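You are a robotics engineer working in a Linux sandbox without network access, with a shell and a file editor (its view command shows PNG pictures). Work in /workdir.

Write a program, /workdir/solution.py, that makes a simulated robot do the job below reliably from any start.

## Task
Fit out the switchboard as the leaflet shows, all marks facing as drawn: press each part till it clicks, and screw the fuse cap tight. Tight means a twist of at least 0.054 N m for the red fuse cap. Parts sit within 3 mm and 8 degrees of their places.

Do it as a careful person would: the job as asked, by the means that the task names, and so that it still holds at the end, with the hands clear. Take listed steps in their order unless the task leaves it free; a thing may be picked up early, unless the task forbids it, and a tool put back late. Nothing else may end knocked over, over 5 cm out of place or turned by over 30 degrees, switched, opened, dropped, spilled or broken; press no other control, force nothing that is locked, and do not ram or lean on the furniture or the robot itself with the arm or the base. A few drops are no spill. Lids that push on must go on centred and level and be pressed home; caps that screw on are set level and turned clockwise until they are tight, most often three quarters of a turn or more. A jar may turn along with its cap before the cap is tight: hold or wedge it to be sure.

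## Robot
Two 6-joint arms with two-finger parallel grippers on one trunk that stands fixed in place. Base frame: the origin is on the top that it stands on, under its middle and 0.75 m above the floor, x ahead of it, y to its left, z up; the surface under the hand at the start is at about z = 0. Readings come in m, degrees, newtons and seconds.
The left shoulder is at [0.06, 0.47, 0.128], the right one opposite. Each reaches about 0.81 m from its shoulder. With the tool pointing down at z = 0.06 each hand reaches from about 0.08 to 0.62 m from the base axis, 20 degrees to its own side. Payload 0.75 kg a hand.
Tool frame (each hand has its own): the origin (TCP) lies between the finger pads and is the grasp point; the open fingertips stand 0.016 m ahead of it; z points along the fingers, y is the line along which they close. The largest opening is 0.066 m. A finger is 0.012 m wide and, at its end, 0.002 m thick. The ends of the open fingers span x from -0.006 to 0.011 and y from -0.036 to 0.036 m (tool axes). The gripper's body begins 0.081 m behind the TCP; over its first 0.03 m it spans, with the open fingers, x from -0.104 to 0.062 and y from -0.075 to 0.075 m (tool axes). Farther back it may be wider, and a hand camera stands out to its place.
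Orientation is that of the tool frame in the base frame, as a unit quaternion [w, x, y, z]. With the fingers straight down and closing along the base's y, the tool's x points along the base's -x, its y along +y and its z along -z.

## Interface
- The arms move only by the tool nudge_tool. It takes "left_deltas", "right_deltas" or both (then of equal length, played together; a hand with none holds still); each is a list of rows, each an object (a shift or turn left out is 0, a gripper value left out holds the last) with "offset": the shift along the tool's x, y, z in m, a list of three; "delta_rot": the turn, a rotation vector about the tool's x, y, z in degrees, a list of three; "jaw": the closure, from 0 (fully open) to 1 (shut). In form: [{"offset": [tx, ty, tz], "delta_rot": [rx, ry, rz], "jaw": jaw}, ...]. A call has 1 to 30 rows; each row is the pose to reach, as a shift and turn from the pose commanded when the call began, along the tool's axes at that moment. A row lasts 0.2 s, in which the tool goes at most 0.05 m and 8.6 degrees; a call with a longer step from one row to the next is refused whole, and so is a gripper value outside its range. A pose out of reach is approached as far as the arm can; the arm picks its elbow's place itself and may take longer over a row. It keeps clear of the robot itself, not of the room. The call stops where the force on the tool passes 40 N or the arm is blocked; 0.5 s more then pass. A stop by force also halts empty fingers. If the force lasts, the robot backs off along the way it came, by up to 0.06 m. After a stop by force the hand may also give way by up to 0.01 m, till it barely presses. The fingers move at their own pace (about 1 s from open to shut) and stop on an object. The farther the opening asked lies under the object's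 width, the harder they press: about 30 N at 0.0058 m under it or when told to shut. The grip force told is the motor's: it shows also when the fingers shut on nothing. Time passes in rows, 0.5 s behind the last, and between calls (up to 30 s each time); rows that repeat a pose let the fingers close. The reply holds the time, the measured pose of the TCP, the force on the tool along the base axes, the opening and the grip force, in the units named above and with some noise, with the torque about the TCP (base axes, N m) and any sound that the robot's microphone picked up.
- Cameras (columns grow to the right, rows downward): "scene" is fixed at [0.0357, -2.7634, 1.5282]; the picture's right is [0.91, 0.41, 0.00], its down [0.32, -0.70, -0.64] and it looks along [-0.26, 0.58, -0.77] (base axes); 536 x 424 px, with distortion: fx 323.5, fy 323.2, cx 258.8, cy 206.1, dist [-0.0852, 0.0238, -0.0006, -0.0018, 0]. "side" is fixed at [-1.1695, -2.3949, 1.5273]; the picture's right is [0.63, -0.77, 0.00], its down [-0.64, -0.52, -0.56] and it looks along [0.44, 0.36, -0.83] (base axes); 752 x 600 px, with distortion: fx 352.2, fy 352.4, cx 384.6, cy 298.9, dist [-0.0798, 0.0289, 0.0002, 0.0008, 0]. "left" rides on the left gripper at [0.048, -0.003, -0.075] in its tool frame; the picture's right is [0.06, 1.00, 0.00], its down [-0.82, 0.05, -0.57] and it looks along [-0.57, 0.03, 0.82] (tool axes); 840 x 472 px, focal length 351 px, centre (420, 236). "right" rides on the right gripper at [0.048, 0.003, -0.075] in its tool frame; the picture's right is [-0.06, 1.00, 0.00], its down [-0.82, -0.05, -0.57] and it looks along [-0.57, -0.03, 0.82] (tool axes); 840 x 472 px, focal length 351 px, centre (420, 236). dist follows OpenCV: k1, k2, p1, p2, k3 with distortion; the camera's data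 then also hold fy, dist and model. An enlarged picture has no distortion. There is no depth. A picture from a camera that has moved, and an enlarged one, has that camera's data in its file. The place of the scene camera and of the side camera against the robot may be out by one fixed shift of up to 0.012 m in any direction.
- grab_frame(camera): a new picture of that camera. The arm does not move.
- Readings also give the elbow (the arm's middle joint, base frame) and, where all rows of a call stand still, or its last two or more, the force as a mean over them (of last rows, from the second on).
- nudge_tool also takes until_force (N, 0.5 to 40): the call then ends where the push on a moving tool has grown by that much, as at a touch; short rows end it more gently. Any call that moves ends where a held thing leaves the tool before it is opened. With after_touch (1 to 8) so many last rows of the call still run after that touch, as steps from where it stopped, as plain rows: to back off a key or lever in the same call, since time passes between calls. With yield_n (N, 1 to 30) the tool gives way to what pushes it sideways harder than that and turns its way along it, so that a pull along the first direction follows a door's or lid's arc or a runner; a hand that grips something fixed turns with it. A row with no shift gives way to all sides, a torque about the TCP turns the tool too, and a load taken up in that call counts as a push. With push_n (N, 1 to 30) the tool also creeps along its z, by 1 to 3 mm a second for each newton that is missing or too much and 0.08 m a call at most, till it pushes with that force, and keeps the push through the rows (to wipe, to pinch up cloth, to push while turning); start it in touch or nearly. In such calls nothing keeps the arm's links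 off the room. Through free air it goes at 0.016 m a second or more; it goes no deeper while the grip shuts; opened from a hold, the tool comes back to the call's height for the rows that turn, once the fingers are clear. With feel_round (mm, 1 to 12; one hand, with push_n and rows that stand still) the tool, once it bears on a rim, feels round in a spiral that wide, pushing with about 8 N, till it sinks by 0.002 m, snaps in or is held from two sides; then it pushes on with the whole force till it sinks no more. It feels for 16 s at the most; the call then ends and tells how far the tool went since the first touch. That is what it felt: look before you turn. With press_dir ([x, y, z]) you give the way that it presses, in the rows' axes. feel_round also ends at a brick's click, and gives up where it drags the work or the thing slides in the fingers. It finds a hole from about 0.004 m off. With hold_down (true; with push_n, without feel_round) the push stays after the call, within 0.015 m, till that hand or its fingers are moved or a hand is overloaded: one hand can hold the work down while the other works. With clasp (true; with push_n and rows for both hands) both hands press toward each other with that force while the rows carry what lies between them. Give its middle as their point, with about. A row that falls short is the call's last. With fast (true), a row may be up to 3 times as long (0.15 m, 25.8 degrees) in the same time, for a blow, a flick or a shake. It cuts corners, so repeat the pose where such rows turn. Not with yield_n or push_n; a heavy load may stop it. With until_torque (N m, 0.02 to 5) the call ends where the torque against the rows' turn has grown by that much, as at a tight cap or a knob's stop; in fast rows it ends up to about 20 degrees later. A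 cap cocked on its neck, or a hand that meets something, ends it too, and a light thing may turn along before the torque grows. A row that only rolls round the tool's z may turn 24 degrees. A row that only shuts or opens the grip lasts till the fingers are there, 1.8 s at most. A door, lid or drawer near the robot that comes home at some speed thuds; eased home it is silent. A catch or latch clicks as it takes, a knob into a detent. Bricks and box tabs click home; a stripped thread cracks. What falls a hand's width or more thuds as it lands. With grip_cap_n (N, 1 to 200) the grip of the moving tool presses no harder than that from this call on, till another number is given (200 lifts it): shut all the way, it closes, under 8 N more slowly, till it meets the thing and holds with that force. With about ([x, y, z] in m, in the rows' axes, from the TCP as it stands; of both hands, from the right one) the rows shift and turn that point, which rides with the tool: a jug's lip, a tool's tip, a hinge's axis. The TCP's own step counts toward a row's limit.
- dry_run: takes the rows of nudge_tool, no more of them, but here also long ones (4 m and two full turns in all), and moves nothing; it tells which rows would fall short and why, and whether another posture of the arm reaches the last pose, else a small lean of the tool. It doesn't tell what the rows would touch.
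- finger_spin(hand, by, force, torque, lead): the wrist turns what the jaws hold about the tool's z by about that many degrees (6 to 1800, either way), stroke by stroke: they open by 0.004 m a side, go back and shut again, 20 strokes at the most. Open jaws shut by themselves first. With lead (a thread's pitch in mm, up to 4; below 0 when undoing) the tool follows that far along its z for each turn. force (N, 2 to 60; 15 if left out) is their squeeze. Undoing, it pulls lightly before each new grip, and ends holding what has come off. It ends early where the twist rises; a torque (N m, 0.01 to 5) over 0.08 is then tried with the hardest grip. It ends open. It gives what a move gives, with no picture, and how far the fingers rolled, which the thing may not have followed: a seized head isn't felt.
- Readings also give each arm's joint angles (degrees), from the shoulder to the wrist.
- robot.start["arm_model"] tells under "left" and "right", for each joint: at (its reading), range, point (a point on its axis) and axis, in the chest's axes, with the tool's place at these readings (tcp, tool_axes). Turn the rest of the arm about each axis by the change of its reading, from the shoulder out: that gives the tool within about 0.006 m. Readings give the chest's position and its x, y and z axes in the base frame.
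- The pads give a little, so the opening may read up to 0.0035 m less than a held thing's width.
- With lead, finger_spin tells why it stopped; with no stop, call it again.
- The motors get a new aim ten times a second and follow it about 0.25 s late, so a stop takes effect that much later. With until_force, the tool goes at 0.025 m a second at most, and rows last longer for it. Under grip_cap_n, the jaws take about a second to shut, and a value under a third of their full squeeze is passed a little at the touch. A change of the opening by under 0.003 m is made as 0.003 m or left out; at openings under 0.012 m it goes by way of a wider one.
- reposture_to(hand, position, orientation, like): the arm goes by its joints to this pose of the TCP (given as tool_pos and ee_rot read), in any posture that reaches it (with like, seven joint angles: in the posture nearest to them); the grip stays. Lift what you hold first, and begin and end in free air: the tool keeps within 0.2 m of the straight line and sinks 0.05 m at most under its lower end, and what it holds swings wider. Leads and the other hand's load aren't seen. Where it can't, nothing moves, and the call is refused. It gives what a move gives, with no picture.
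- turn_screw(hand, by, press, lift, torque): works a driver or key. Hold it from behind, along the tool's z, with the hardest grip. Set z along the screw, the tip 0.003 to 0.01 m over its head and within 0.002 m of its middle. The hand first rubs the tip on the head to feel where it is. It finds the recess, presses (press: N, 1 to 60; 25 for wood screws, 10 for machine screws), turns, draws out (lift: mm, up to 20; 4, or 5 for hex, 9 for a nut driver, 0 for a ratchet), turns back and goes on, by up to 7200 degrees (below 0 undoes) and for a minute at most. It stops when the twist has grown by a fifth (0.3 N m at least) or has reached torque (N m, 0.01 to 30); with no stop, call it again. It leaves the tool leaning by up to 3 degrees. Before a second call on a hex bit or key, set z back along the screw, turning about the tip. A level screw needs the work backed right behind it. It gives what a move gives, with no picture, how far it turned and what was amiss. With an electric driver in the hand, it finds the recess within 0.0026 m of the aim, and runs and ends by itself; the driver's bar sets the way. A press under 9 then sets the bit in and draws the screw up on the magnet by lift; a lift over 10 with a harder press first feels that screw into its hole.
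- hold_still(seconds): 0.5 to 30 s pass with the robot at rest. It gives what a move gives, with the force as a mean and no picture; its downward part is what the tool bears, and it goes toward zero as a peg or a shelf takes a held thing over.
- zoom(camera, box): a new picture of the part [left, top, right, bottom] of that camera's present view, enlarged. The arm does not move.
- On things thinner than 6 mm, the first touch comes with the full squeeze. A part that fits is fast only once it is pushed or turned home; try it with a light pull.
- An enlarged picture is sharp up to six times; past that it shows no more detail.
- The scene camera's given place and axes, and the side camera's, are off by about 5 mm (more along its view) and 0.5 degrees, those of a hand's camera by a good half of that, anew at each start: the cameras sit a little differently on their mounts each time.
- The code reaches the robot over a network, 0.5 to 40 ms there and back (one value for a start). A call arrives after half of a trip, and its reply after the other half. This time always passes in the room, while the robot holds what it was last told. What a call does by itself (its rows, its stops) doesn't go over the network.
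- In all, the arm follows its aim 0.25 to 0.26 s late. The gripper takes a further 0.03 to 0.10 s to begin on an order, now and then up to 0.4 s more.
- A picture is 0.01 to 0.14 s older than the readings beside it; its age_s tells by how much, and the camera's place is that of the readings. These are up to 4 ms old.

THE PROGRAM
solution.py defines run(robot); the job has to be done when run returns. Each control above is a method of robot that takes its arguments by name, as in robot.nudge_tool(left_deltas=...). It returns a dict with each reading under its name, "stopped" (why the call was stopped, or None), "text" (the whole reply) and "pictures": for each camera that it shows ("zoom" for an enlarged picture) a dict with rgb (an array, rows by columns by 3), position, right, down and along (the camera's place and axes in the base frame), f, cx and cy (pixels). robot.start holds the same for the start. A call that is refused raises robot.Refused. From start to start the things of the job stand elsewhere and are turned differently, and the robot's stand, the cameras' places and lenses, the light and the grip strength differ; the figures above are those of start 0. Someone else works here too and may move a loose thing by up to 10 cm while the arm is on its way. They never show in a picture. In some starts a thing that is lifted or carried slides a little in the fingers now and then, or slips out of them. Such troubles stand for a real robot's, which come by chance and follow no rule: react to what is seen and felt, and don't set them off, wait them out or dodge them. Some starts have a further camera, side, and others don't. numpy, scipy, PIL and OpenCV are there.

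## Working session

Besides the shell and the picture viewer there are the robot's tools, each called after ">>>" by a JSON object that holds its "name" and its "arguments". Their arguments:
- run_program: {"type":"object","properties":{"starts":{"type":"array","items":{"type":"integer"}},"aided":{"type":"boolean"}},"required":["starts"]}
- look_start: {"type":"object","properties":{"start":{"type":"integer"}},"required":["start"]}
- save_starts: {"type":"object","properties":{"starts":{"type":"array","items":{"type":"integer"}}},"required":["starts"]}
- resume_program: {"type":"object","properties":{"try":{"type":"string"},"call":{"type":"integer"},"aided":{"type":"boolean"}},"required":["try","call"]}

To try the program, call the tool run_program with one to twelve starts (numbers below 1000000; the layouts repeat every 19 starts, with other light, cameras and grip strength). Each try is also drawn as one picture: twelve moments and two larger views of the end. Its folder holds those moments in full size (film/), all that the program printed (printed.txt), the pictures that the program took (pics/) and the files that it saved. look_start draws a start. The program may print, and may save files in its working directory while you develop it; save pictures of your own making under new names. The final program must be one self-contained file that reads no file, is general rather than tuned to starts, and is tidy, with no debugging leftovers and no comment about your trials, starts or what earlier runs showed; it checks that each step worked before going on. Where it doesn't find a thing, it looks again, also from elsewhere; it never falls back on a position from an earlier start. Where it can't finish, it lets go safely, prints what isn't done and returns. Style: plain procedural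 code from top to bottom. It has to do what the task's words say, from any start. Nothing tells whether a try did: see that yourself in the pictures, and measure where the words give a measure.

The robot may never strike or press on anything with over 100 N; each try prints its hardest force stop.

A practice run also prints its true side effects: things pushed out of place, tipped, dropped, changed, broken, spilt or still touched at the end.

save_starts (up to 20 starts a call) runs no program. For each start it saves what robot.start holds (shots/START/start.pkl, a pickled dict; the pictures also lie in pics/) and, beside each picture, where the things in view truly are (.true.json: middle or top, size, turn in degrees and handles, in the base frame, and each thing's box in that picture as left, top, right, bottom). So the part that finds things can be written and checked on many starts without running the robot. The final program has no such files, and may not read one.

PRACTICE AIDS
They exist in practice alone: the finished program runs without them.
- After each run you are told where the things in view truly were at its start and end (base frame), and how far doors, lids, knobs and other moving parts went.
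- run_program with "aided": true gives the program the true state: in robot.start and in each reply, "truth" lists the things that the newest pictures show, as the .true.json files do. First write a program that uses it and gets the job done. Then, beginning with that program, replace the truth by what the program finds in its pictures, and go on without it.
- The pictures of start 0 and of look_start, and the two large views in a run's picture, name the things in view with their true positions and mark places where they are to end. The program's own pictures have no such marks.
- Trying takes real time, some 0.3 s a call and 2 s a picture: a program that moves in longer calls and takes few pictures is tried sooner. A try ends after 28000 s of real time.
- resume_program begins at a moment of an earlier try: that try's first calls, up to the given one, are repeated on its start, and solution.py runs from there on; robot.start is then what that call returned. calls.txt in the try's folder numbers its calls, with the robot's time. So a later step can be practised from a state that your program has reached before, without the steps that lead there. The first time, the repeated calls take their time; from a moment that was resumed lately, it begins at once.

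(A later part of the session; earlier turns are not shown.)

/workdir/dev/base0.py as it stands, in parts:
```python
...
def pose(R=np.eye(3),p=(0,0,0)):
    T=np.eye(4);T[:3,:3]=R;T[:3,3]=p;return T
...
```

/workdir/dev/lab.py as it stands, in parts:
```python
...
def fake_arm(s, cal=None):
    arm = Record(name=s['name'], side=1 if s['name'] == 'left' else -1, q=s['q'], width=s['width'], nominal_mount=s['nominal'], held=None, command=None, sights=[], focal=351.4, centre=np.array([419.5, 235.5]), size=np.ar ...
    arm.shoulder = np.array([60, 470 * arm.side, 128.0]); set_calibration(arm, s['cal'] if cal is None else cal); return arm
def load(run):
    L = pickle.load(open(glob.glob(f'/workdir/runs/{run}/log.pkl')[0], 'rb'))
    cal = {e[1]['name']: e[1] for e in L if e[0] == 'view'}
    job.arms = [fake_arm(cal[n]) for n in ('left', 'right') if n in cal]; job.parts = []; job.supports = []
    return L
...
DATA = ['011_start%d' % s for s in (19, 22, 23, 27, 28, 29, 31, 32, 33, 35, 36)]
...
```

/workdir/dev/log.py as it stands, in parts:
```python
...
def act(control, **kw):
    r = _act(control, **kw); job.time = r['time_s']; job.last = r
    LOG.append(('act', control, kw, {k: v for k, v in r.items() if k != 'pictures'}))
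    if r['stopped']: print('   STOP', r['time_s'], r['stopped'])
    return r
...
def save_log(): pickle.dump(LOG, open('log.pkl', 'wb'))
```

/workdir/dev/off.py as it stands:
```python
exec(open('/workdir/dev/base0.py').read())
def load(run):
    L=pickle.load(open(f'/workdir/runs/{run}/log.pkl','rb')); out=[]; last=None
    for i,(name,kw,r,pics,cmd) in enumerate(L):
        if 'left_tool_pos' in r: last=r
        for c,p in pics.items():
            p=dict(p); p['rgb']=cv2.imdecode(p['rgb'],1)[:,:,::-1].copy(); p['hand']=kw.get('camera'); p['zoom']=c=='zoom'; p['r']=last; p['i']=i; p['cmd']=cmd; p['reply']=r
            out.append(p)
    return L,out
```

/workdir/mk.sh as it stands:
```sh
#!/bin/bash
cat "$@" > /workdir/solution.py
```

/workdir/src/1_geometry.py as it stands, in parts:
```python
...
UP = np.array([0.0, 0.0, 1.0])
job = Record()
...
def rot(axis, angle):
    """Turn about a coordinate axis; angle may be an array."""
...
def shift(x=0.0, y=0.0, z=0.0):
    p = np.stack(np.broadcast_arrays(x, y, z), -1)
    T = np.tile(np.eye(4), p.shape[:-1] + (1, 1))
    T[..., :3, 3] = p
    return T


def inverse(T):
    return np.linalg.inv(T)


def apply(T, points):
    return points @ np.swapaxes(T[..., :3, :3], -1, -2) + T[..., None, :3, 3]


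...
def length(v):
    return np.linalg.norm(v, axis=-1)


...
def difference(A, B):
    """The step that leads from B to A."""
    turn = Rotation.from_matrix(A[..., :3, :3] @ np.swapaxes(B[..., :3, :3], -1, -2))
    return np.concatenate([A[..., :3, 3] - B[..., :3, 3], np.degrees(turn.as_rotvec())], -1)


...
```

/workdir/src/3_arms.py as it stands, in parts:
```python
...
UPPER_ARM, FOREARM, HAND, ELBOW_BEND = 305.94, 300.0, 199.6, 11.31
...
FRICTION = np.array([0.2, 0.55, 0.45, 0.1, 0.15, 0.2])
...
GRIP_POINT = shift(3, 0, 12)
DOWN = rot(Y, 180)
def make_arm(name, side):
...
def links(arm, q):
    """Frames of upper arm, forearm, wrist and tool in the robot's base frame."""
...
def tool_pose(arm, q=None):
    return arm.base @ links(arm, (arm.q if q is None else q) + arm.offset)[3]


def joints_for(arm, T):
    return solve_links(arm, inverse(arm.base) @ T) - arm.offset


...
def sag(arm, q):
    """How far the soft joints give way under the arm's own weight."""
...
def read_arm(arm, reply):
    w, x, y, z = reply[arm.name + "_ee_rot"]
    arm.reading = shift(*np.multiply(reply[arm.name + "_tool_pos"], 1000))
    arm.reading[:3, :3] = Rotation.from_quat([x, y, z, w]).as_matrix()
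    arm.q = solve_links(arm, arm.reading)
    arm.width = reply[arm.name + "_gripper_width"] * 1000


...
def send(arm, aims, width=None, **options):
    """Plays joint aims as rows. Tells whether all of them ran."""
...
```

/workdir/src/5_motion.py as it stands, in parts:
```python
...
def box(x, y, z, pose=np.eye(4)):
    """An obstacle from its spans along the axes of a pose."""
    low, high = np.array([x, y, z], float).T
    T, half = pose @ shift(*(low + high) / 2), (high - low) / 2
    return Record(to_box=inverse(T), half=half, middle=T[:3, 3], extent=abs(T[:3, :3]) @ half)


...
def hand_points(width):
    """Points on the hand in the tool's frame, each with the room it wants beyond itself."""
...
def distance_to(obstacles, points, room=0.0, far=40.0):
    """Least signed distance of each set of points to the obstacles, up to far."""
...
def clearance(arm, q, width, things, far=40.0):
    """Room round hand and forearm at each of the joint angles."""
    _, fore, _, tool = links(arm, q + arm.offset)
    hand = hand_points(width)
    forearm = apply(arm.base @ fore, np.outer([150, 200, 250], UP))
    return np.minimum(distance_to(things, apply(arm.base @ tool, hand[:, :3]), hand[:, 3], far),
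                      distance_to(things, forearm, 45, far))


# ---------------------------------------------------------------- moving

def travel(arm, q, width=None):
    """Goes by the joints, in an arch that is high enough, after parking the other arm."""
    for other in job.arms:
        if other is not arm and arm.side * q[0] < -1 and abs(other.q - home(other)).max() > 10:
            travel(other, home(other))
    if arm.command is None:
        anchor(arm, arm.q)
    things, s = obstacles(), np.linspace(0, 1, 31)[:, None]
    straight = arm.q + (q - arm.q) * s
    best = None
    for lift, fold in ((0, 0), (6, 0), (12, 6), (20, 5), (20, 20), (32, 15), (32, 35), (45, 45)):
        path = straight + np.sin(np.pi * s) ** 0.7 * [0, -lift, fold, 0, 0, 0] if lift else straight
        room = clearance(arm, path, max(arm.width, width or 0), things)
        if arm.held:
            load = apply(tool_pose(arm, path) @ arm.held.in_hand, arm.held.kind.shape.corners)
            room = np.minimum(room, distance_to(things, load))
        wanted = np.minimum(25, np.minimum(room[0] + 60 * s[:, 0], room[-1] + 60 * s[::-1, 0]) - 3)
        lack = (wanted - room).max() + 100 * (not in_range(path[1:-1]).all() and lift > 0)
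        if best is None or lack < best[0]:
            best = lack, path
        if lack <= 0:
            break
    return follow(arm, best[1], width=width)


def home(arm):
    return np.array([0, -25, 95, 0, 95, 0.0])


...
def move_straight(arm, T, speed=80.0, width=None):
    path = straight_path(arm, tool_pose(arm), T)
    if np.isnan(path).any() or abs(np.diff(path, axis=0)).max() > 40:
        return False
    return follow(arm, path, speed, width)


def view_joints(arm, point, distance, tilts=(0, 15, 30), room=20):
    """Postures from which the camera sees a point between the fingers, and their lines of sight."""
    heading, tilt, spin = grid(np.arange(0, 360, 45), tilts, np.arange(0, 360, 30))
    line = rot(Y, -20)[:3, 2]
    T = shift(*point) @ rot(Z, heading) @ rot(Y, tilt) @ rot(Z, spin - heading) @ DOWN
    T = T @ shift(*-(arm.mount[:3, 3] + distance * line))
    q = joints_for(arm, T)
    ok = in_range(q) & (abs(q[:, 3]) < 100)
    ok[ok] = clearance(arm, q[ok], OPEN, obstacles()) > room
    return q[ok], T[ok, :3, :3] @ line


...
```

```bash
cd /workdir && cat src/6_finding.py dev/log.py dev/lab.py dev/x2.py dev/t16.py dev/t15.py
```

```text
# ---------------------------------------------------------------- recognising parts

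def likeness(colours, paint):
    """How well colours fit a paint, from 0 to 1."""
    a, b, width, dim, bright = PAINTS[paint]
    chroma, span = -np.diff(np.log(colours + 8), axis=-1) - a, np.subtract(b, a)
    off = chroma - np.clip(chroma @ span / (span @ span), 0, 1)[..., None] * span
    level = colours.mean(-1)
    shade = np.maximum(0, np.maximum(dim - level, level - bright)) / 40
    return np.exp(-0.5 * (off ** 2).sum(-1) / width ** 2) * (0.15 + 0.85 * np.exp(-0.5 * shade ** 2))


def crosses(b, eye, rays, grow=0.0):
    """Which rays from the eye meet an obstacle that is grown by so much."""
    hull = np.c_[np.vstack([np.eye(3), -np.eye(3)]), np.tile(b.half + grow, 2)]
    enter, leave = ray_spans(hull, apply(b.to_box, eye[None])[0], rays @ b.to_box[:3, :3].T)
    return np.maximum(enter, 0) < leave


def bare_likeness(eye, rays, colours):
    """How well colours fit the bare board, table or case along the rays."""
    grey = ~crosses(BOARD, eye, rays, -2) | crosses(CASE_BOX, eye, rays, 2)
    return np.maximum(likeness(colours, "wood") * crosses(BOARD, eye, rays, 3), likeness(colours, "table") * grey)


def pixel_rays(view):
    u, v = np.meshgrid(*map(np.arange, view.free.shape[::-1]))
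    return np.dstack([(np.dstack([u, v]) - view.centre) / view.focal, np.ones(u.shape)]) @ view.pose[:3, :3].T


def patch(view, point, radius):
    """The picture round a point, with what each paint gains there over the bare background."""
    k = scale_at(view, point)
    spot = reduced(view, 1.3 / k, pixels_of(view, point[None])[0], np.full(2, radius * k))
    bare = np.log(bare_likeness(view.pose[:3, 3], pixel_rays(spot), spot.image) + 0.12)
    spot.gains = np.float32([(np.log(likeness(spot.image, paint) + 0.02) - bare) * spot.free / 17 for paint in PAINTS])
    return spot


def paint_evidence(spot, shape, T):
    v, u, paint = render(spot, shape, T)
    return spot.gains[paint, v, u].sum()


def scale_at(view, point):
    """Pixels per mm."""
    return view.focal / length(point - view.pose[:3, 3])


def edge_evidence(view, shape, T):
    """Edges found less edges missed, in mm, and the share found."""
    spread = max(1.2, 0.35 * scale_at(view, T[:3, 3]))
    edges = find_edges(view, shape, T, 2 * spread)
    if not edges:
        return 0.0, 0.0
    weight = match_edges(view, edges, T, spread)[1]
    return 1.5 * (weight - 0.3).sum(), weight.mean()


def fit_part(view, shape, T, coarse=2.0, flat=False):
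    """Fits a part that lies flat on something, or one that is free to tilt."""
    k = scale_at(view, T[:3, 3])
    reaches = [max(2.0, k * r) for r in (4, 2, 1, 0.5) if r <= coarse]
    return fit([view], shape, T, reaches, [5, 5, 0.2, 0.2, 0.2, 15] if flat else [5, 5, 2, 8, 8, 15])[0]


def ground_at(points):
    """Height of the fixed surface under points."""
    level = np.zeros(points.shape[:-1])
    for b in (BOARD, CASE_BOX):
        level[(abs(points[..., :2] - b.middle[:2]) < b.half[:2]).all(-1)] = b.middle[2] + b.half[2]
    return level


PATTERNS = [  # family, shape to search with, the paint that calls for it, its roll when it lies on its side
    ("narrow", make_shape(housing(NARROW, "white")), None, 84), ("wide", make_shape(housing(WIDE, "white")), None, 84),
    ("narrow", make_shape(housing(NARROW, "white") + [block(35, 17, 12, 14.2, "white", fillet=0.9)]), "red", 84),
    ("narrow", make_shape(housing(NARROW, "white") + [block(35, 17, 12, 14.2, "red", fillet=0.9)]), "red", 84),
    ("narrow", KINDS["charging port"].shape, "blue", 84), ("narrow", KINDS["bell push"].shape, "green", 84),
    ("narrow", KINDS["fuse holder"].shape, "black", 90),
    ("knob", make_shape([disc(28, 0, 16, "blue", fillet=0.8)]), "blue", 90),
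    ("cap", make_shape([disc(19.7, 0, 24, "red", fillet=0.6)]), "red", 90),
    ("link", KINDS["fuse link"].shape, None, 90)]


def ways_to_lie(family, shape, side, eye, point):
    """Groups of poses on the line of sight to a point, each with whether the part then lies flat."""
    square = family in ("narrow", "wide")
    ring = point + np.c_[np.cos(np.arange(8) * np.pi / 4), np.sin(np.arange(8) * np.pi / 4), np.zeros(8)] * 22
    levels = np.unique(ground_at(ring))

    def poses(leans, level, rise=0):
        yaw, pitch, roll = np.array([(yaw, pitch, roll) for pitch, roll in leans for yaw in range(0, 360, 15)
                                     if yaw < (360 if square and (pitch or roll % 180) else 180)
                                     and (square or roll or not yaw)]).T
        T = rot(Z, yaw) @ rot(Y, pitch) @ rot(X, roll) @ shift(*-shape.middle)
        z = level + rise - apply(T, shape.corners)[..., 2].min(-1)
        return shift(*(eye + np.outer((z - eye[2]) / (point[2] - eye[2]), point - eye)).T) @ T

    flat = [(0, 0), (0, side)] + [(0, 180)] * square
    leaning = [(0, 42), (0, 65), (0, 105), (0, 125), (17, 88), (-17, 88), (75, 0)] if square \
        else [(0, 33), (0, 62), (0, 118), (0, 147)]
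    return [(poses([lean], level), True) for lean in flat for level in levels] + [(poses(leaning, levels[0]), False)]


def variants(family):
    """The parts of a family, each in the ways round that its outline can't tell apart."""
    turns = {"narrow": rot(Z, [0, 180]), "wide": rot(Z, [0, 90, 180, 270]),
             "knob": [*rot(Z, np.arange(0, 360, 15)), *shift(z=16) @ rot(X, 180) @ rot(Z, np.arange(0, 360, 15))],
             "cap": [np.eye(4), shift(z=24) @ rot(X, 180)]}.get(family, [np.eye(4)])
    return [(name, turn) for name, kind in KINDS.items() if kind.family == family
            for turn in turns[:1 if kind.symmetry == 2 else None]]


def middle_of(part):
    return apply(part.pose, KINDS[part.name].shape.middle[None])[0]


def weigh(view, spot, family, T, flat, trials=3):
    """Fits the likeliest parts of a family at about a pose. Gives them, the best first."""
    options = []
    for name, turn in variants(family):
        shape = KINDS[name].shape
        options.append(Record(name=name, pose=T @ turn, flat=flat, evidence=paint_evidence(spot, shape, T @ turn)
                              + edge_evidence(view, shape, T @ turn)[0]))
    options.sort(key=lambda o: -o.evidence)
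    if family == "knob":
        options = [options[0], next(o for o in options if o.pose[:3, 2] @ options[0].pose[:3, 2] < 0)]
    for option in options[:trials]:
        shape = KINDS[option.name].shape
        option.pose = fit_part(view, shape, option.pose, 1, flat)
        edges, option.share = edge_evidence(view, shape, option.pose)
        option.evidence = paint_evidence(spot, shape, option.pose) + edges
    return sorted(options[:trials], key=lambda o: -o.evidence) + options[trials:]


def unlikeliness(shape, T, flat):
    """Counts against a pose in which a part would lean, hover, or stick in something."""
    points = apply(T, shape.points)
    gap = distance_to([TABLE, BOARD, CASE_BOX], points)
    on_step = np.ptp(ground_at(points)) > 0
    return min(60, 2 * gap ** 2) + (0 if flat else 12 if on_step else 40)


def recognise(view, point, reach=14, families=("narrow", "wide", "knob", "cap")):
    """The part that best explains the picture near a point, or None."""
    spot = patch(view, point, 34 + reach)
    guesses = []
    for family, shape, paint, side in PATTERNS:
        if family not in families or paint and (spot.gains[list(PAINTS).index(paint)] > 0.08).sum() < 25:
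            continue
        found = []
        for poses, flat in ways_to_lie(family, shape, side, view.pose[:3, 3], point):
            for T in slide(spot, shape, poses, 1.3 * reach)[:2 if flat else 5]:
                T = fit_part(view, shape, T, 2, flat)
                found.append((edge_evidence(view, shape, T)[0] + paint_evidence(spot, shape, T)
                              - unlikeliness(shape, T, flat), family, T, flat))
        guesses += sorted(found, key=lambda f: -f[0])[:2]
    guesses.sort(key=lambda g: -g[0])
    results = [weigh(view, spot, *guess[1:]) for guess in guesses[:4] if guess[0] > guesses[0][0] - 120]
    if not results:
        return None
    options = max(results, key=lambda r: r[0].evidence - unlikeliness(KINDS[r[0].name].shape, r[0].pose, r[0].flat))
    options[0].rivals = options[1:]
    return options[0]


AREA_X, AREA_Y = np.arange(-260.0, 290, 2), np.arange(-610.0, 520, 2)
AREA = np.stack(np.meshgrid(AREA_X, AREA_Y, 20.0, indexing="ij"), -1)[:, :, 0]


def clues(view):
    """Where a picture shows edges or colours that nothing known accounts for, and how far it can be trusted."""
    half = np.array(view.free.shape[::-1]) / 2
    small = reduced(view, 0.5, half, half)
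    eye, rays = view.pose[:3, 3], pixel_rays(small)
    open_ground = small.free > 0
    for b in obstacles():
        if b is not TABLE and b is not BOARD:
            open_ground &= ~crosses(b, eye, rays, 4)
    rim = crosses(BOARD, eye, rays, 4) & ~crosses(BOARD_FACE, eye, rays)
    odd = cv2.erode(np.float32(bare_likeness(eye, rays, small.image) < 0.2), np.ones((3, 3)))
    clue = np.maximum(odd, np.clip(3 * small.strength - 1, 0, 1) * ~rim)
    uv = pixels_of(small, AREA)
    sight = eye - AREA
    trust = is_free(small, uv) * np.clip(unit(sight)[..., 2] - 0.6, 0, 1) * (length(sight) < 450)
    return sample(np.float32(clue * open_ground), uv) * trust, sample(np.float32(open_ground), uv) * trust


def places_of_interest(views):
    """Middles of the unexplained spots in some pictures, the plainest first."""
    clue, trust = np.sum([clues(view) for view in views], 0)
    heat = cv2.GaussianBlur(clue / (trust + 0.03), (0, 0), 4.5)
    places = []
    while heat.max() > 0.05:
        i = np.unravel_index(heat.argmax(), heat.shape)
        places.append((AREA[i], heat[i]))
        heat[length(AREA - AREA[i]) < 34] = 0
    return places


import pickle, time
np.set_printoptions(precision=2, suppress=True, linewidth=200)
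LOG = []
_act, _make_view, _follow = act, make_view, follow
def snap(arm): return dict(name=arm.name, q=arm.q.copy(), width=arm.width, cal=arm.calibration.copy(), nominal=arm.nominal_mount)
def act(control, **kw):
    r = _act(control, **kw); job.time = r['time_s']; job.last = r
    LOG.append(('act', control, kw, {k: v for k, v in r.items() if k != 'pictures'}))
    if r['stopped']: print('   STOP', r['time_s'], r['stopped'])
    return r
def make_view(arm, picture):
    v = _make_view(arm, picture); v.index = len(LOG)
    LOG.append(('view', snap(arm), {k: (cv2.imencode('.jpg', x[:, :, ::-1], [1, 97])[1] if k == 'rgb' else x) for k, x in picture.items()}, getattr(job, 'tag', None), getattr(job, 'time', 0)))
    return v
def follow(arm, path, *a, **k):
    r = _follow(arm, path, *a, **k)
    LOG.append(('follow', snap(arm), path[[0, -3, -1]], r))
    return r
def save_log(): pickle.dump(LOG, open('log.pkl', 'wb'))
import glob, pickle, time, sys
for f in sorted(glob.glob('/workdir/src/[1-8]*.py')): exec(compile(open(f).read(), f, 'exec'))
np.set_printoptions(precision=2, suppress=True, linewidth=200)
def fake_arm(s, cal=None):
    arm = Record(name=s['name'], side=1 if s['name'] == 'left' else -1, q=s['q'], width=s['width'], nominal_mount=s['nominal'], held=None, command=None, sights=[], focal=351.4, centre=np.array([419.5, 235.5]), size=np.array([840, 472]))
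    arm.shoulder = np.array([60, 470 * arm.side, 128.0]); set_calibration(arm, s['cal'] if cal is None else cal); return arm
def load(run):
    L = pickle.load(open(glob.glob(f'/workdir/runs/{run}/log.pkl')[0], 'rb'))
    cal = {e[1]['name']: e[1] for e in L if e[0] == 'view'}
    job.arms = [fake_arm(cal[n]) for n in ('left', 'right') if n in cal]; job.parts = []; job.supports = []
    return L
def view_of(L, i, final=False):
    e = L[i]; p = dict(e[2]); p['rgb'] = cv2.imdecode(p['rgb'], 1)[:, :, ::-1].copy()
    arm = fake_arm(e[1], [a for a in job.arms if a.name == e[1]['name']][0].calibration if final else None)
    v = make_view(arm, p); v.rgb = p['rgb']; v.tag = e[3]; v.arm = arm; v.index = i; return v
def views(L, pick=lambda tag: True):
    return [view_of(L, i) for i, e in enumerate(L) if e[0] == 'view' and pick(e[3])]
def bgr(v): return v.rgb[:, :, ::-1].copy()
def draw(v, shape, T, img=None, col=(0, 255, 0), r=12):
    img = bgr(v) if img is None else img
    for x, y in edge_pixels(v, shape, T)[1]:
        if abs(x) < 5000 and abs(y) < 5000: cv2.circle(img, (int(x * 16), int(y * 16)), r, col, -1, cv2.LINE_AA, 4)
    return img
def crop(v, img, point, span, size=256):
    u = pixels_of(v, point[None])[0]; d = apply(inverse(v.pose), point[None])[0, 2]; k = size / (span * v.focal / d)
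    return cv2.warpAffine(img, np.array([[-k, 0, size / 2 + k * u[0]], [0, -k, size / 2 + k * u[1]]]), (size, size), flags=cv2.INTER_CUBIC)
def label(img, s):
    img = np.ascontiguousarray(img)
    for k, line in enumerate(str(s).split('\n')): cv2.putText(img, line, (3, 13 + 14 * k), 0, 0.45, (0, 0, 0), 3); cv2.putText(img, line, (3, 13 + 14 * k), 0, 0.45, (0, 255, 255), 1)
    return img
def mosaic(ims, cols, scale=1.0, out='/workdir/v/a.jpg'):
    ims = [cv2.resize(i, None, fx=scale, fy=scale, interpolation=cv2.INTER_AREA) for i in ims]
    while len(ims) % cols: ims.append(ims[0] * 0)
    cv2.imwrite(out, np.vstack([np.hstack(ims[i:i + cols]) for i in range(0, len(ims), cols)]), [1, 90])
def ortho(v, z, x=(-330, 300), y=(-650, 520), res=1.0):
    gx, gy = np.meshgrid(np.arange(x[1], x[0], -res), np.arange(y[1], y[0], -res), indexing='ij')
    P = np.stack([gx, gy, gx * 0 + z], -1); uv = pixels_of(v, P)
    return sample(v.image, uv), is_free(v, uv), unit(v.pose[:3, 3] - P)[..., 2]
DATA = ['011_start%d' % s for s in (19, 22, 23, 27, 28, 29, 31, 32, 33, 35, 36)]
NAME={'white switch':'white switch','red switch':'red switch','orange pilot lamp':'lamp','green bell push':'bell push','grey blank':'blank','blue charging port':'charging port','black fuse holder':'fuse holder','three-pin outlet':'outlet','fan regulator':'regulator','blue regulator knob':'knob','red fuse cap':'fuse cap','ceramic fuse link':'fuse link','gold cover frame':'cover'}
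def boxes_of(part): return part.boxes
TRUTH = {}
def note(r):
    t = r.get('truth') or []
    for x in (t['things'] if isinstance(t, dict) else t):
        TRUTH[(x['name'], tuple(x.get('centre', x.get('top', []))))] = x
class Tap:
    def __init__(s, r): s.r = r; s.start = r.start; s.Refused = r.Refused
    def __getattr__(s, n):
        def f(**kw):
            r = getattr(s.r, n)(**kw); note(r); return r
        return f
def best_view(point, distance, sight=-UP, arms=None, spin=0.0):
    opts = []
    for arm in arms or job.arms:
        q, line = view_joints(arm, point, distance, (0, 15, 30, 45))
        if len(q):
            cost = effort(arm, q) + 0.15 * angle_between(line, sight) + spin * abs(tool_pose(arm, q)[:, 0, 1]) + 3 * (arm.side * (point[1] - arm.base[1, 3]) < -60)
            opts.append((cost.min(), arm, q[cost.argmin()]))
    return min(opts, key=lambda o: o[0])[1:] if opts else (None, None)
def run(robot):
    job.robot, job.parts = Tap(robot), [Record(boxes=[box((-30, 150), (160, 410), (0, 36))]), Record(boxes=[box((-220, 230), (-600, 400), (0, 25))])]
    job.arms = [make_arm('left', 1), make_arm('right', -1)]
    rng = np.random.default_rng(int(robot.start['left_tool_pos'][0] * 1e4))
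    try:
        job.tag = 'cal'
        for arm in job.arms: print(calibrate(arm), end=' ')
        job.tag = 'survey'
        for k, y in enumerate((-480, -240, 0, 240)):
            for x in (-150, -30, 90, 200)[::(-1) ** k]:
                arm, q = best_view(np.array([x, y, 20.0]), 260, spin=6)
                if arm: travel(arm, q, OPEN); photograph(arm)
        job.tag = 'stand'
        arm, q = best_view(np.array([-270, -job.arms[0].base[1, 3] * -1, 0.0]), 300); travel(arm, q, OPEN); photograph(arm)
        case = [np.array(x['centre']) * 1000 for x in TRUTH.values() if 'case' in x['name']] or [np.array(x['centre']) * 1000 - [60, 285, 0] for x in TRUTH.values() if 'cover' in x['name']]
        things = [(x['name'], np.array(x['centre']) * 1000 - case[0] * [1, 1, 0], x['yaw'], x['tilt']) for x in TRUTH.values() if max(x['size']) < 0.05 or 'cover' in x['name']]
        LOG.append(('truth', things, list(TRUTH.values())))
        print(len(things))
        for t in sorted(things, key=lambda t: -t[1][1]):
            job.tag = ('close', t); d = 230 if 'cover' in t[0] else 160
            p = t[1] + rng.normal(0, 3, 3)
            arm, q = best_view(p, d)
            if not arm: print('no view', t); continue
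            travel(arm, q, OPEN); photograph(arm); photograph(arm, p, 90)
            job.tag = ('slant', t)
            arm, q = best_view(p, d, (rot(Z, rng.uniform(0, 360)) @ rot(Y, 135))[:3, 2], [arm])
            travel(arm, q, OPEN); photograph(arm, p, 90)
    finally:
        save_log()
exec(open('/workdir/dev/lab.py').read())
ims=[]
for run in DATA:
    L=load(run);V=views(L,lambda t:t=='survey');truth=[e for e in L if e[0]=='truth'][0][1]
    job.supports=[box((-30,150),(165,405),(0,34))];t=time.process_time()
    P=places_of_interest(V);tr=[(NAME[n],p) for n,p,_,_ in truth if n in NAME and 'cover' not in n]
    D=np.array([[length((p-c)[:2]) for c,h in P] for n,p in tr])
    print(run,round(time.process_time()-t,1),'miss',[(n,p.round().tolist(),d.min().round()) for (n,p),d in zip(tr,D) if d.min()>12],'weak',[(n,round(P[d.argmin()][1],2)) for (n,p),d in zip(tr,D) if P[d.argmin()][1]<0.15],'false',[(int(c[0]),int(c[1]),round(float(h),2)) for (c,h),d in zip(P,D.T) if d.min()>12])
    if run[-2:] in('29','36','33','22'):
        c,w=np.sum([clues(v) for v in V],0);im=np.dstack([c/(w+0.03)*255]*2+[np.maximum(c/(w+0.03)*255,(w<0.03)*80)]).astype(np.uint8)[::-1,::-1];ims.append(im)
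mosaic(ims,2,1.3)
exec(open('/workdir/dev/lab.py').read())
NAME={'white switch':'white switch','red switch':'red switch','orange pilot lamp':'lamp','green bell push':'bell push','grey blank':'blank','blue charging port':'charging port','black fuse holder':'fuse holder','three-pin outlet':'outlet','fan regulator':'regulator','blue regulator knob':'knob','red fuse cap':'fuse cap'}
which=int(sys.argv[1]);ims=[];st=[];t=time.process_time()
for run in DATA:
    L=load(run);by={}
    for i,e in enumerate(L):
        if e[0]=='view' and isinstance(e[3],tuple): by.setdefault((e[3][1][0],tuple(e[3][1][1])),[]).append(i)
    for (n,p),idx in by.items():
        if n not in NAME or len(idx)!=3: continue
        v=view_of(L,idx[which]);p=np.array(p);r=recognise(v,point_at(v,pixels_of(v,p[None])[0],20)+np.random.default_rng(idx[0]).normal(0,3,3)*[1,1,0])
        tilt=angle_between(r.pose[:3,2],UP);tt=v.tag[1][3];d=length(middle_of(r)-p);m=r.evidence-r.rivals[0].evidence
        ok=(r.name==NAME[n] or any(o.name==NAME[n] and o.evidence>r.evidence-15 for o in r.rivals)) and abs(tilt-tt)<7 and d<4.5;st.append((ok,r.evidence,r.share,m))
        if not ok: ims.append(label(crop(v,draw(v,KINDS[r.name].shape,r.pose,r=6 if which==0 else 14),p,80,200),f'{run[9:]} {v.index} {NAME[n]} {tt}\n{r.name} {tilt:.0f} d{d:.0f}\ne{r.evidence:.0f} s{r.share:.2f} m{m:.0f}'))
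st=np.array(st);print(which,len(st),st[:,0].sum(),(time.process_time()-t)/len(st),np.percentile(st[st[:,0]>0,1:],[0,3,10,50],axis=0).T.round(2).tolist())
mosaic(ims[:32],8,out=f'v/b{which}.jpg')
```

View /workdir/start0/pics/000_left.png

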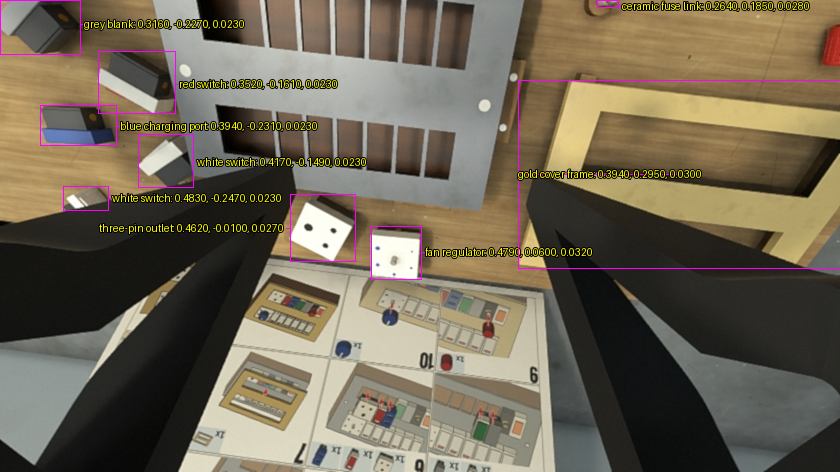

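```bash
cd /workdir && cat > dev/t17.py <<'E'
exec(open('/workdir/dev/lab.py').read())
R=[]
for run in DATA:
    L=load(run)
    for e in L:
        if e[0]=='follow' and e[3] and len(e[1]) and np.any(e[1]['cal']):
            arm=fake_arm(e[1]);p=e[2]
            R.append(np.r_[arm.q-p[2],sag(arm,p[2]),np.tanh((p[2]-p[1])/0.1),arm.side,difference(tool_pose(arm),tool_pose(arm,p[2]))[:3],int(run[-2:])])
R=np.array(R);print(len(R),'pos err rms',R[:,19:22].std(0),R[:,19:22].mean(0))
for j in range(6):
    A=np.c_[R[:,6+j],R[:,12+j],np.ones(len(R))];c=np.linalg.lstsq(A,R[:,j],rcond=None)[0]
    print(j,'std',R[:,j].std().round(2),'coef sag,dir,const',c,'res',(R[:,j]-A@c).std().round(2),'sag range',R[:,6+j].min().round(2),R[:,6+j].max().round(2), 'per start', np.array([(R[:,j]-A@c)[R[:,-1]==s].mean() for s in np.unique(R[:,-1])]))
E
python3 dev/t17.py; ls runs; cat runs/009*/printed.txt | head -60
```

```text
796 pos err rms [1.   0.93 1.76] [-0.04  0.05  0.  ]
0 std 0.16 coef sag,dir,const [ 0.  -0.1 -0. ] res 0.12 sag range 0.0 0.0 per start [-0.    0.01  0.01 -0.02  0.01  0.03 -0.03 -0.02  0.01  0.02 -0.01]
1 std 0.29 coef sag,dir,const [ 0.04 -0.11 -0.05] res 0.27 sag range -0.1 1.39 per start [-0.   -0.03 -0.01 -0.03  0.05 -0.02  0.   -0.01  0.    0.02  0.02]
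2 std 0.37 coef sag,dir,const [-0.32 -0.04  0.19] res 0.37 sag range 0.32 0.56 per start [ 0.03  0.    0.02 -0.03 -0.06 -0.05  0.04 -0.02  0.02  0.    0.04]
3 std 0.16 coef sag,dir,const [ 0.32 -0.01  0.01] res 0.16 sag range -0.27 0.27 per start [-0.01  0.04 -0.02 -0.02  0.01 -0.01  0.03 -0.01  0.    0.   -0.02]
4 std 0.24 coef sag,dir,const [0.62 0.07 0.  ] res 0.23 sag range -0.16 0.15 per start [-0.04  0.02 -0.02  0.03  0.04  0.07 -0.05  0.03 -0.01 -0.02 -0.04]
5 std 0.23 coef sag,dir,const [ 0.   -0.08 -0.  ] res 0.21 sag range 0.0 0.0 per start [ 0.05 -0.01  0.01 -0.    0.    0.02 -0.04 -0.01 -0.04  0.01  0.01]
002_start0
003_start0
004_start0
005_start0
007_start0
007_start1
007_start2
008_start0
009_start0
010_start0
010_start17
010_start2
010_start8
011_start19
011_start22
011_start23
011_start27
011_start28
011_start29
011_start31
011_start32
011_start33
011_start35
011_start36
```

```bash
cd /workdir && cat dev/e6.py; ls runs/009_start0; cat dev/t9.py | head -30; sed -n 1,77p dev/base0.py | grep -n "def " 
```

```text
def quat(R): q=Rot.from_matrix(R).as_quat();return [float(q[3]),float(q[0]),float(q[1]),float(q[2])]
def rep(h,T):
    G['cmd'][h]=T
    return call('reposture_to',hand=h,position=[float(x) for x in T[:3,3]],orientation=quat(T[:3,:3]))
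def run(robot):
    init(robot);h='right';T=pose(down(80,0),[0.33,-0.1,0.13]);rep(h,T);q0=ik(h,T,np.zeros(6))
    for d in np.eye(3):
        play(h,[pose(p=-0.01*d)@T]*3);play(h,[T]*3)
        for k in range(20): play(h,[pose(p=0.0003*k*d)@T]*3)
    for d in np.eye(3):
        Rr=lambda a:T@pose(Rot.from_rotvec(np.radians(a)*d).as_matrix())
        play(h,[Rr(-3)]*3);play(h,[T]*3)
        for k in range(20): play(h,[Rr(0.1*k)]*3)
    save()
calls.txt
film
film.png
log.pkl
pics
printed.txt
solution.py
exec(open('/workdir/dev/off.py').read())
L,P=load('004_start0')
for h in SIDE:
    d=[(np.array(p['r'][h+'_tool_pos'])-fk(h,rq(p['r'],h))[:3,3]) for p in P if p['hand']==h and not p['zoom']]
    print(h,np.mean(d,0)*1e3,np.std(d,0)*1e3)
    Ms=np.array([inv(rT(p['r'],h))@camT(p) for p in P if p['hand']==h and not p['zoom']])
    print(Ms.mean(0),Ms[:,:3,3].std(0)*1e3)
    ps=[p for p in P if p['hand']==h and not p['zoom']]
    A=np.vstack([np.c_[rT(p['r'],h)[:3,:3],np.eye(3)] for p in ps]);b=np.concatenate([np.array(p['position'])-p['r'][h+'_tool_pos'] for p in ps]);s=np.linalg.lstsq(A,b,rcond=None)[0];print(s*1e3,(A@s-b).std()*1e3)
print(P[0].keys(),P[0]['position'],P[0]['right'],P[0]['reply'],L[0][2].keys())
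import pickle
s=pickle.load(open('shots/0/start.pkl','rb'));print(s['arm_model']['left'])
for k in range(0,19,2):
    s=pickle.load(open(f'shots/{k}/start.pkl','rb'));print(s['left_tool_pos'],s['right_tool_pos'],s['chest position'])
8:def rx(a): c,s=np.cos(a),np.sin(a); return np.array([[1,0,0],[0,c,-s],[0,s,c]])
9:def ry(a): c,s=np.cos(a),np.sin(a); return np.array([[c,0,s],[0,1,0],[-s,0,c]])
10:def rz(a): c,s=np.cos(a),np.sin(a); return np.array([[c,-s,0],[s,c,0],[0,0,1]])
11:def pose(R=np.eye(3),p=(0,0,0)):
13:def inv(T): return pose(T[:3,:3].T,-T[:3,:3].T@T[:3,3])
14:def R_of(q): return Rot.from_quat([q[1],q[2],q[3],q[0]]).as_matrix()
15:def fk(h,q):
18:def ik(h,T,near):
28:def rq(r,h):
31:def rT(r,h): return pose(R_of(r[h+'_ee_rot']),r[h+'_tool_pos'])
33:def down(yaw=0,tilt=0,roll=0): return rz(np.radians(yaw))@DOWN@ry(np.radians(-tilt))@rx(np.radians(roll))
36:def call(name,**kw):
41:def init(robot):
43:def save(): pickle.dump(LOG,open('log.pkl','wb'))
44:def row(T0,T,jaw=None):
48:def play(h,Ts,jaw=None,**kw):
54:def gojoint(h,T,jaw=None,hold=3):
63:def goline(h,T,jaw=None,hold=3,step=0.04,**kw):
67:def camT(c): return pose(np.array([c['right'],c['down'],c['along']]).T,c['position'])
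68:def proj(c,P):
71:def lookpose(P,dist,yaw,tilt,ang=22):
74:def zoomat(h,P,k):
```

```bash
cd /workdir && cat > dev/t18.py <<'E'
exec(open('/workdir/dev/lab.py').read())
import matplotlib; matplotlib.use('Agg'); import matplotlib.pyplot as plt
E
python3 -c "import matplotlib" ; python3 - <<'E'
import pickle,numpy as np
L=pickle.load(open('/workdir/runs/009_start0/log.pkl','rb'))
print(len(L),[type(x) for x in L[3]], L[3][0], list(L[3][1].keys()), list(L[3][2].keys()))
print(L[3][2]['text'][:900])
E
```

```text
133 [<class 'str'>, <class 'dict'>, <class 'dict'>, <class 'dict'>, <class 'dict'>] nudge_tool ['right_deltas'] ['stopped', 'text', 'time_s', 'left_tool_pos', 'left_ee_rot', 'left_ft_force', 'left_mean force', 'left_moment', 'left_gripper_width', 'left_finger_force', 'left_joint angles', 'left_elbow', 'right_tool_pos', 'right_ee_rot', 'right_ft_force', 'right_mean force', 'right_moment', 'right_gripper_width', 'right_finger_force', 'right_joint angles', 'right_elbow', "right joints allow a turn about the tool's z of", 'chest position', 'chest axes']
time_s: 5.0
left_tool_pos: [0.3423, 0.0847, 0.234]
left_ee_rot: [-0.007, 0.004, 1.0, 0.009]
left_ft_force: [-0.5, -0.8, 0.1]
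left_mean force: [0.13, -0.39, 0.28]
left_moment: [0.05, 0.02, 0.01]
left_gripper_width: 0.066
left_finger_force: 0.1
left_joint angles: [53.7, 27.1, 0.0, 50.3, 0.1, 103.9, 53.4]
left_elbow: [0.1721, 0.3171, 0.368]
right_tool_pos: [0.3265, -0.1009, 0.1228]
right_ee_rot: [-0.011, -0.643, 0.766, -0.004]
right_ft_force: [-3.2, -4.5, -0.9]
right_mean force: [-3.86, -4.56, -1.14]
right_moment: [0.04, -0.05, -0.07]
right_gripper_width: 0.066
right_finger_force: 0.0
right_joint angles: [54.2, 21.7, 0.0, 80.2, -0.1, 79.5, -25.8]
right_elbow: [0.157, -0.335, 0.3849]
right joints allow a turn about the tool's z of: [200.0, -140.0]
chest position: [-0.0, 0.0001, 0.1278]
chest axes: [[1.0, 0.0, 0.0], [0.0, 1.0, 0.0], [0.0, 0.0, 1.0]]Traceback (most recent call last):
  File "<string>", line 1, in <module>
    import matplotlib
ModuleNotFoundError: No module named 'matplotlib'
```

```bash
cd /workdir && cat > dev/t18.py <<'E'
exec(open('/workdir/dev/lab.py').read())
L=pickle.load(open('/workdir/runs/009_start0/log.pkl','rb'))
arm=Record(name='right',shoulder=np.array([60,-470,128.]))
Q=[];P=[];F=[]
for e in L:
    read_arm(arm,e[2]);Q.append(arm.q);P.append(arm.reading[:3,3]);F.append(e[2].get('right_mean force',[0,0,0]))
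Q=np.array(Q);P=np.array(P);F=np.array(F)
for i in list(range(2,23))+list(range(46,67)): print(i,(Q[i]-Q[0]),P[i]-P[0],F[i].round(0))
E
python3 dev/t18.py
```

```text
2 [ 0.66  0.22  0.27  0.03  0.09 -0.08] [-5.3  1.9 -3.1] [-4. -4. -1.]
3 [ 0.65  0.25  0.2   0.03  0.13 -0.09] [-5.1  2.  -3. ] [-4. -5. -1.]
4 [ 0.61  0.33  0.1   0.03  0.16 -0.2 ] [-4.6  2.1 -3.1] [-4. -5. -1.]
5 [ 0.6   0.37  0.04  0.03  0.18 -0.22] [-4.4  2.2 -3.1] [-2. -1.  0.]
6 [ 0.56  0.47 -0.09  0.    0.09 -0.24] [-3.6  2.7 -3.3] [-0.  1.  1.]
7 [ 0.56  0.46 -0.05  0.    0.06 -0.25] [-3.6  2.6 -3.4] [-0.  0.  1.]
8 [ 0.51  0.47 -0.04  0.    0.05 -0.3 ] [-3.3  2.4 -3.5] [-2. -2.  1.]
9 [ 0.41  0.44  0.02  0.11 -0.01 -0.42] [-3.   2.1 -3.6] [-2. -1.  0.]
10 [ 0.3   0.45  0.05  0.11 -0.05 -0.52] [-2.3  1.6 -3.8] [-3. -3. -0.]
11 [ 0.29  0.46  0.03  0.11 -0.04 -0.46] [-2.2  1.6 -3.8] [-2. -2.  0.]
12 [ 0.28  0.47  0.02  0.11 -0.05 -0.47] [-2.1  1.6 -3.9] [-2. -2.  0.]
13 [ 0.27  0.49  0.    0.11 -0.05 -0.48] [-2.   1.6 -3.9] [-2. -2. -0.]
14 [ 0.25  0.57  0.06  0.14 -0.08 -0.51] [-2.   1.4 -4.9] [-4. -4. -1.]
15 [ 0.24  0.6   0.02  0.14 -0.07 -0.52] [-1.9  1.5 -4.9] [-3. -4. -1.]
16 [ 0.22  0.62 -0.03  0.14 -0.04 -0.54] [-1.7  1.5 -4.8] [-3. -4. -1.]
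17 [ 0.17  0.75 -0.33  0.16  0.25 -0.67] [-1.2  1.6 -4.3] [-4. -5. -1.]
18 [ 0.16  0.78 -0.4   0.16  0.29 -0.68] [-1.   1.7 -4.2] [-4. -4. -1.]
19 [ 0.14  0.82 -0.48  0.16  0.32 -0.62] [-0.8  1.8 -4.1] [-4. -4. -1.]
20 [ 0.13  0.85 -0.43  0.16  0.25 -0.63] [-0.7  1.8 -4.6] [-4. -5. -1.]
21 [ 0.12  0.94 -0.46  0.16  0.18 -0.72] [-0.4  2.  -5.2] [-4. -5. -1.]
22 [ 0.11  0.98 -0.52  0.16  0.21 -0.73] [-0.2  2.1 -5.2] [-4. -5. -1.]
46 [ 0.46  1.23  0.26  0.17  0.12 -0.14] [ -4.5   1.1 -11.1] [-2. -2. -2.]
47 [ 0.46  1.25  0.18  0.17  0.19 -0.15] [ -4.4   1.2 -10.8] [-1. -1. -2.]
48 [ 0.49  1.17  0.22  0.06  0.25 -0.17] [ -4.5   0.8 -10.4] [-1. -1. -2.]
49 [ 0.45  1.09  0.14  0.12  0.15 -0.14] [-4.   1.3 -9.4] [-1. -1. -2.]
50 [ 0.45  1.11  0.06  0.12  0.22 -0.15] [-3.9  1.4 -9.1] [-1. -0. -1.]
51 [ 0.46  1.11  0.01  0.12  0.26 -0.14] [-3.9  1.5 -8.9] [-0.  0. -2.]
52 [ 0.47  1.17 -0.1   0.12  0.32 -0.13] [-3.8  1.8 -8.8] [ 1.  1. -1.]
53 [ 0.47  1.16 -0.12  0.12  0.35 -0.13] [-3.8  1.8 -8.6] [ 1.  1. -1.]
54 [ 0.48  1.17 -0.17  0.12  0.39 -0.12] [-3.8  1.9 -8.4] [ 0.  1. -1.]
55 [ 0.44  1.07 -0.04  0.2   0.22 -0.17] [-3.8  1.9 -8.3] [ 2.  2. -1.]
56 [ 0.43  1.08 -0.06  0.2   0.23 -0.18] [-3.7  1.9 -8.3] [ 2.  3. -1.]
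57 [ 0.42  1.06 -0.04  0.2   0.23 -0.19] [-3.7  1.8 -8.2] [ 2.  4. -0.]
58 [ 0.43  1.04 -0.05  0.2   0.26 -0.18] [-3.8  1.8 -8. ] [ 2.  2. -1.]
59 [ 0.43  1.   -0.09  0.14  0.6  -0.17] [-4.2  0.9 -7.4] [-0. -1. -2.]
60 [ 0.45  0.95 -0.08  0.12  0.52 -0.15] [-4.1  1.1 -7.1] [ 2.  2. -1.]
61 [ 0.45  0.95 -0.09  0.12  0.54 -0.15] [-4.1  1.1 -7. ] [ 1.  2. -1.]
62 [ 0.47  0.97 -0.13  0.12  0.55 -0.12] [-4.2  1.3 -7. ] [ 1.  2. -1.]
63 [ 0.47  0.95 -0.16  0.12  0.6  -0.12] [-4.2  1.3 -6.7] [ 1.  2. -1.]
64 [ 0.47  0.97 -0.23  0.12  0.65 -0.13] [-4.1  1.4 -6.5] [ 1.  2. -1.]
65 [ 0.49  0.97 -0.25  0.12  0.67 -0.11] [-4.2  1.5 -6.4] [ 1.  2. -1.]
66 [ 0.42  0.9  -0.2   0.26  0.77 -0.2 ] [-4.5  1.  -6.1] [-0. -0. -2.]
```

```bash
cd /workdir && python3 - <<'E'
import re
s=open('src/5_motion.py').read()
s=s.replace("""            load = apply(tool_pose(arm, path) @ arm.held.in_hand, arm.held.kind.shape.corners)
""","""            load = apply(tool_pose(arm, path) @ arm.in_hand, KINDS[arm.held.name].shape.corners)
""")
s=s.replace('''    """Room round hand and forearm at each of the joint angles."""
    _, fore, _, tool = links(arm, q + arm.offset)
    hand = hand_points(width)
    forearm = apply(arm.base @ fore, np.outer([150, 200, 250], UP))
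    return np.minimum(distance_to(things, apply(arm.base @ tool, hand[:, :3]), hand[:, 3], far),
                      distance_to(things, forearm, 45, far))
''','''    """Room round hand and forearm at each of the joint angles."""
    upper, fore, _, tool = links(arm, q + arm.offset)
    hand = hand_points(width)
    forearm = apply(arm.base @ fore, np.outer([150, 200, 250], UP))
    upper_arm = box((-45, 45), (-45, 45), (0, UPPER_ARM))
    return np.min([distance_to(things, apply(arm.base @ tool, hand[:, :3]), hand[:, 3], far),
                   distance_to([upper_arm], apply(inverse(upper) @ tool, hand[:, :3]), hand[:, 3], far),
                   distance_to(things, forearm, 45, far)], 0)
''')
s=s.replace('''def view_joints(''','''def settle(arm, T, tolerance=0.5):
    """Nudges the joints over their friction until the tool stands at a pose. Gives what is missing."""
    goal = joints_for(arm, T)
    aim = goal - sag(arm, goal)
    for attempt in range(8):
        miss = difference(T @ GRIP_POINT, tool_pose(arm) @ GRIP_POINT)
        if length(miss[:3] * [1, 1, 0.5]) < tolerance and length(miss[3:]) < 2 * tolerance:
            break
        lack = goal - arm.q
        aim = aim + SETTLE[0] * lack
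        push = aim + SETTLE[1] * FRICTION * np.tanh(lack / SETTLE[2])
        if not send(arm, np.array([push, push, aim])):
            break
    return miss


SETTLE = [0.5, 0.6, 0.15]


def view_joints(''')
open('src/5_motion.py','w').write(s)
E
cat > dev/x3.py <<'E'
def run(robot):
    job.robot, job.parts, job.supports = robot, [], []
    job.arms = [make_arm('left', 1), make_arm('right', -1)]
    rng = np.random.default_rng(1)
    arm = job.arms[1]; travel(job.arms[0], home(job.arms[0]))
    import itertools
    Ts = [shift(rng.uniform(-60, 40), rng.uniform(-200, -20), 150) @ rot(Z, 90) @ DOWN for k in range(8)]
    out = {}
    for T in Ts:
        for S in ([0.5, 0.6, 0.15], [1, 0, 0.1], [0.3, 1, 0.1], [0.5, 0.6, 0.4], [0.7, 0.3, 0.15]):
            travel(arm, joints_for(arm, shift(z=40) @ T)); move_straight(arm, T)
            goal = joints_for(arm, T); aim = goal - sag(arm, goal); E = []
            for k in range(6):
                E.append(difference(T, tool_pose(arm))[:3]); lack = goal - arm.q
                aim = aim + S[0] * lack; push = aim + S[1] * FRICTION * np.tanh(lack / S[2])
                send(arm, np.array([push, push, aim]))
            E.append(difference(T, tool_pose(arm))[:3])
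            act('hold_still', seconds=3); E.append(difference(T, tool_pose(arm))[:3])
            out.setdefault(tuple(S), []).append(E)
    for S, E in out.items():
        E = np.array(E); print(S, 'xy', np.sqrt((E[..., :2] ** 2).sum(-1).mean(0)), 'z', np.sqrt((E[..., 2] ** 2).mean(0)), 'drift', length(E[:, -1] - E[:, -2]).mean().round(2))
    save_log()
E
./mk.sh src/[1-6]*.py dev/log.py dev/x3.py
```

```text
(no output)
```

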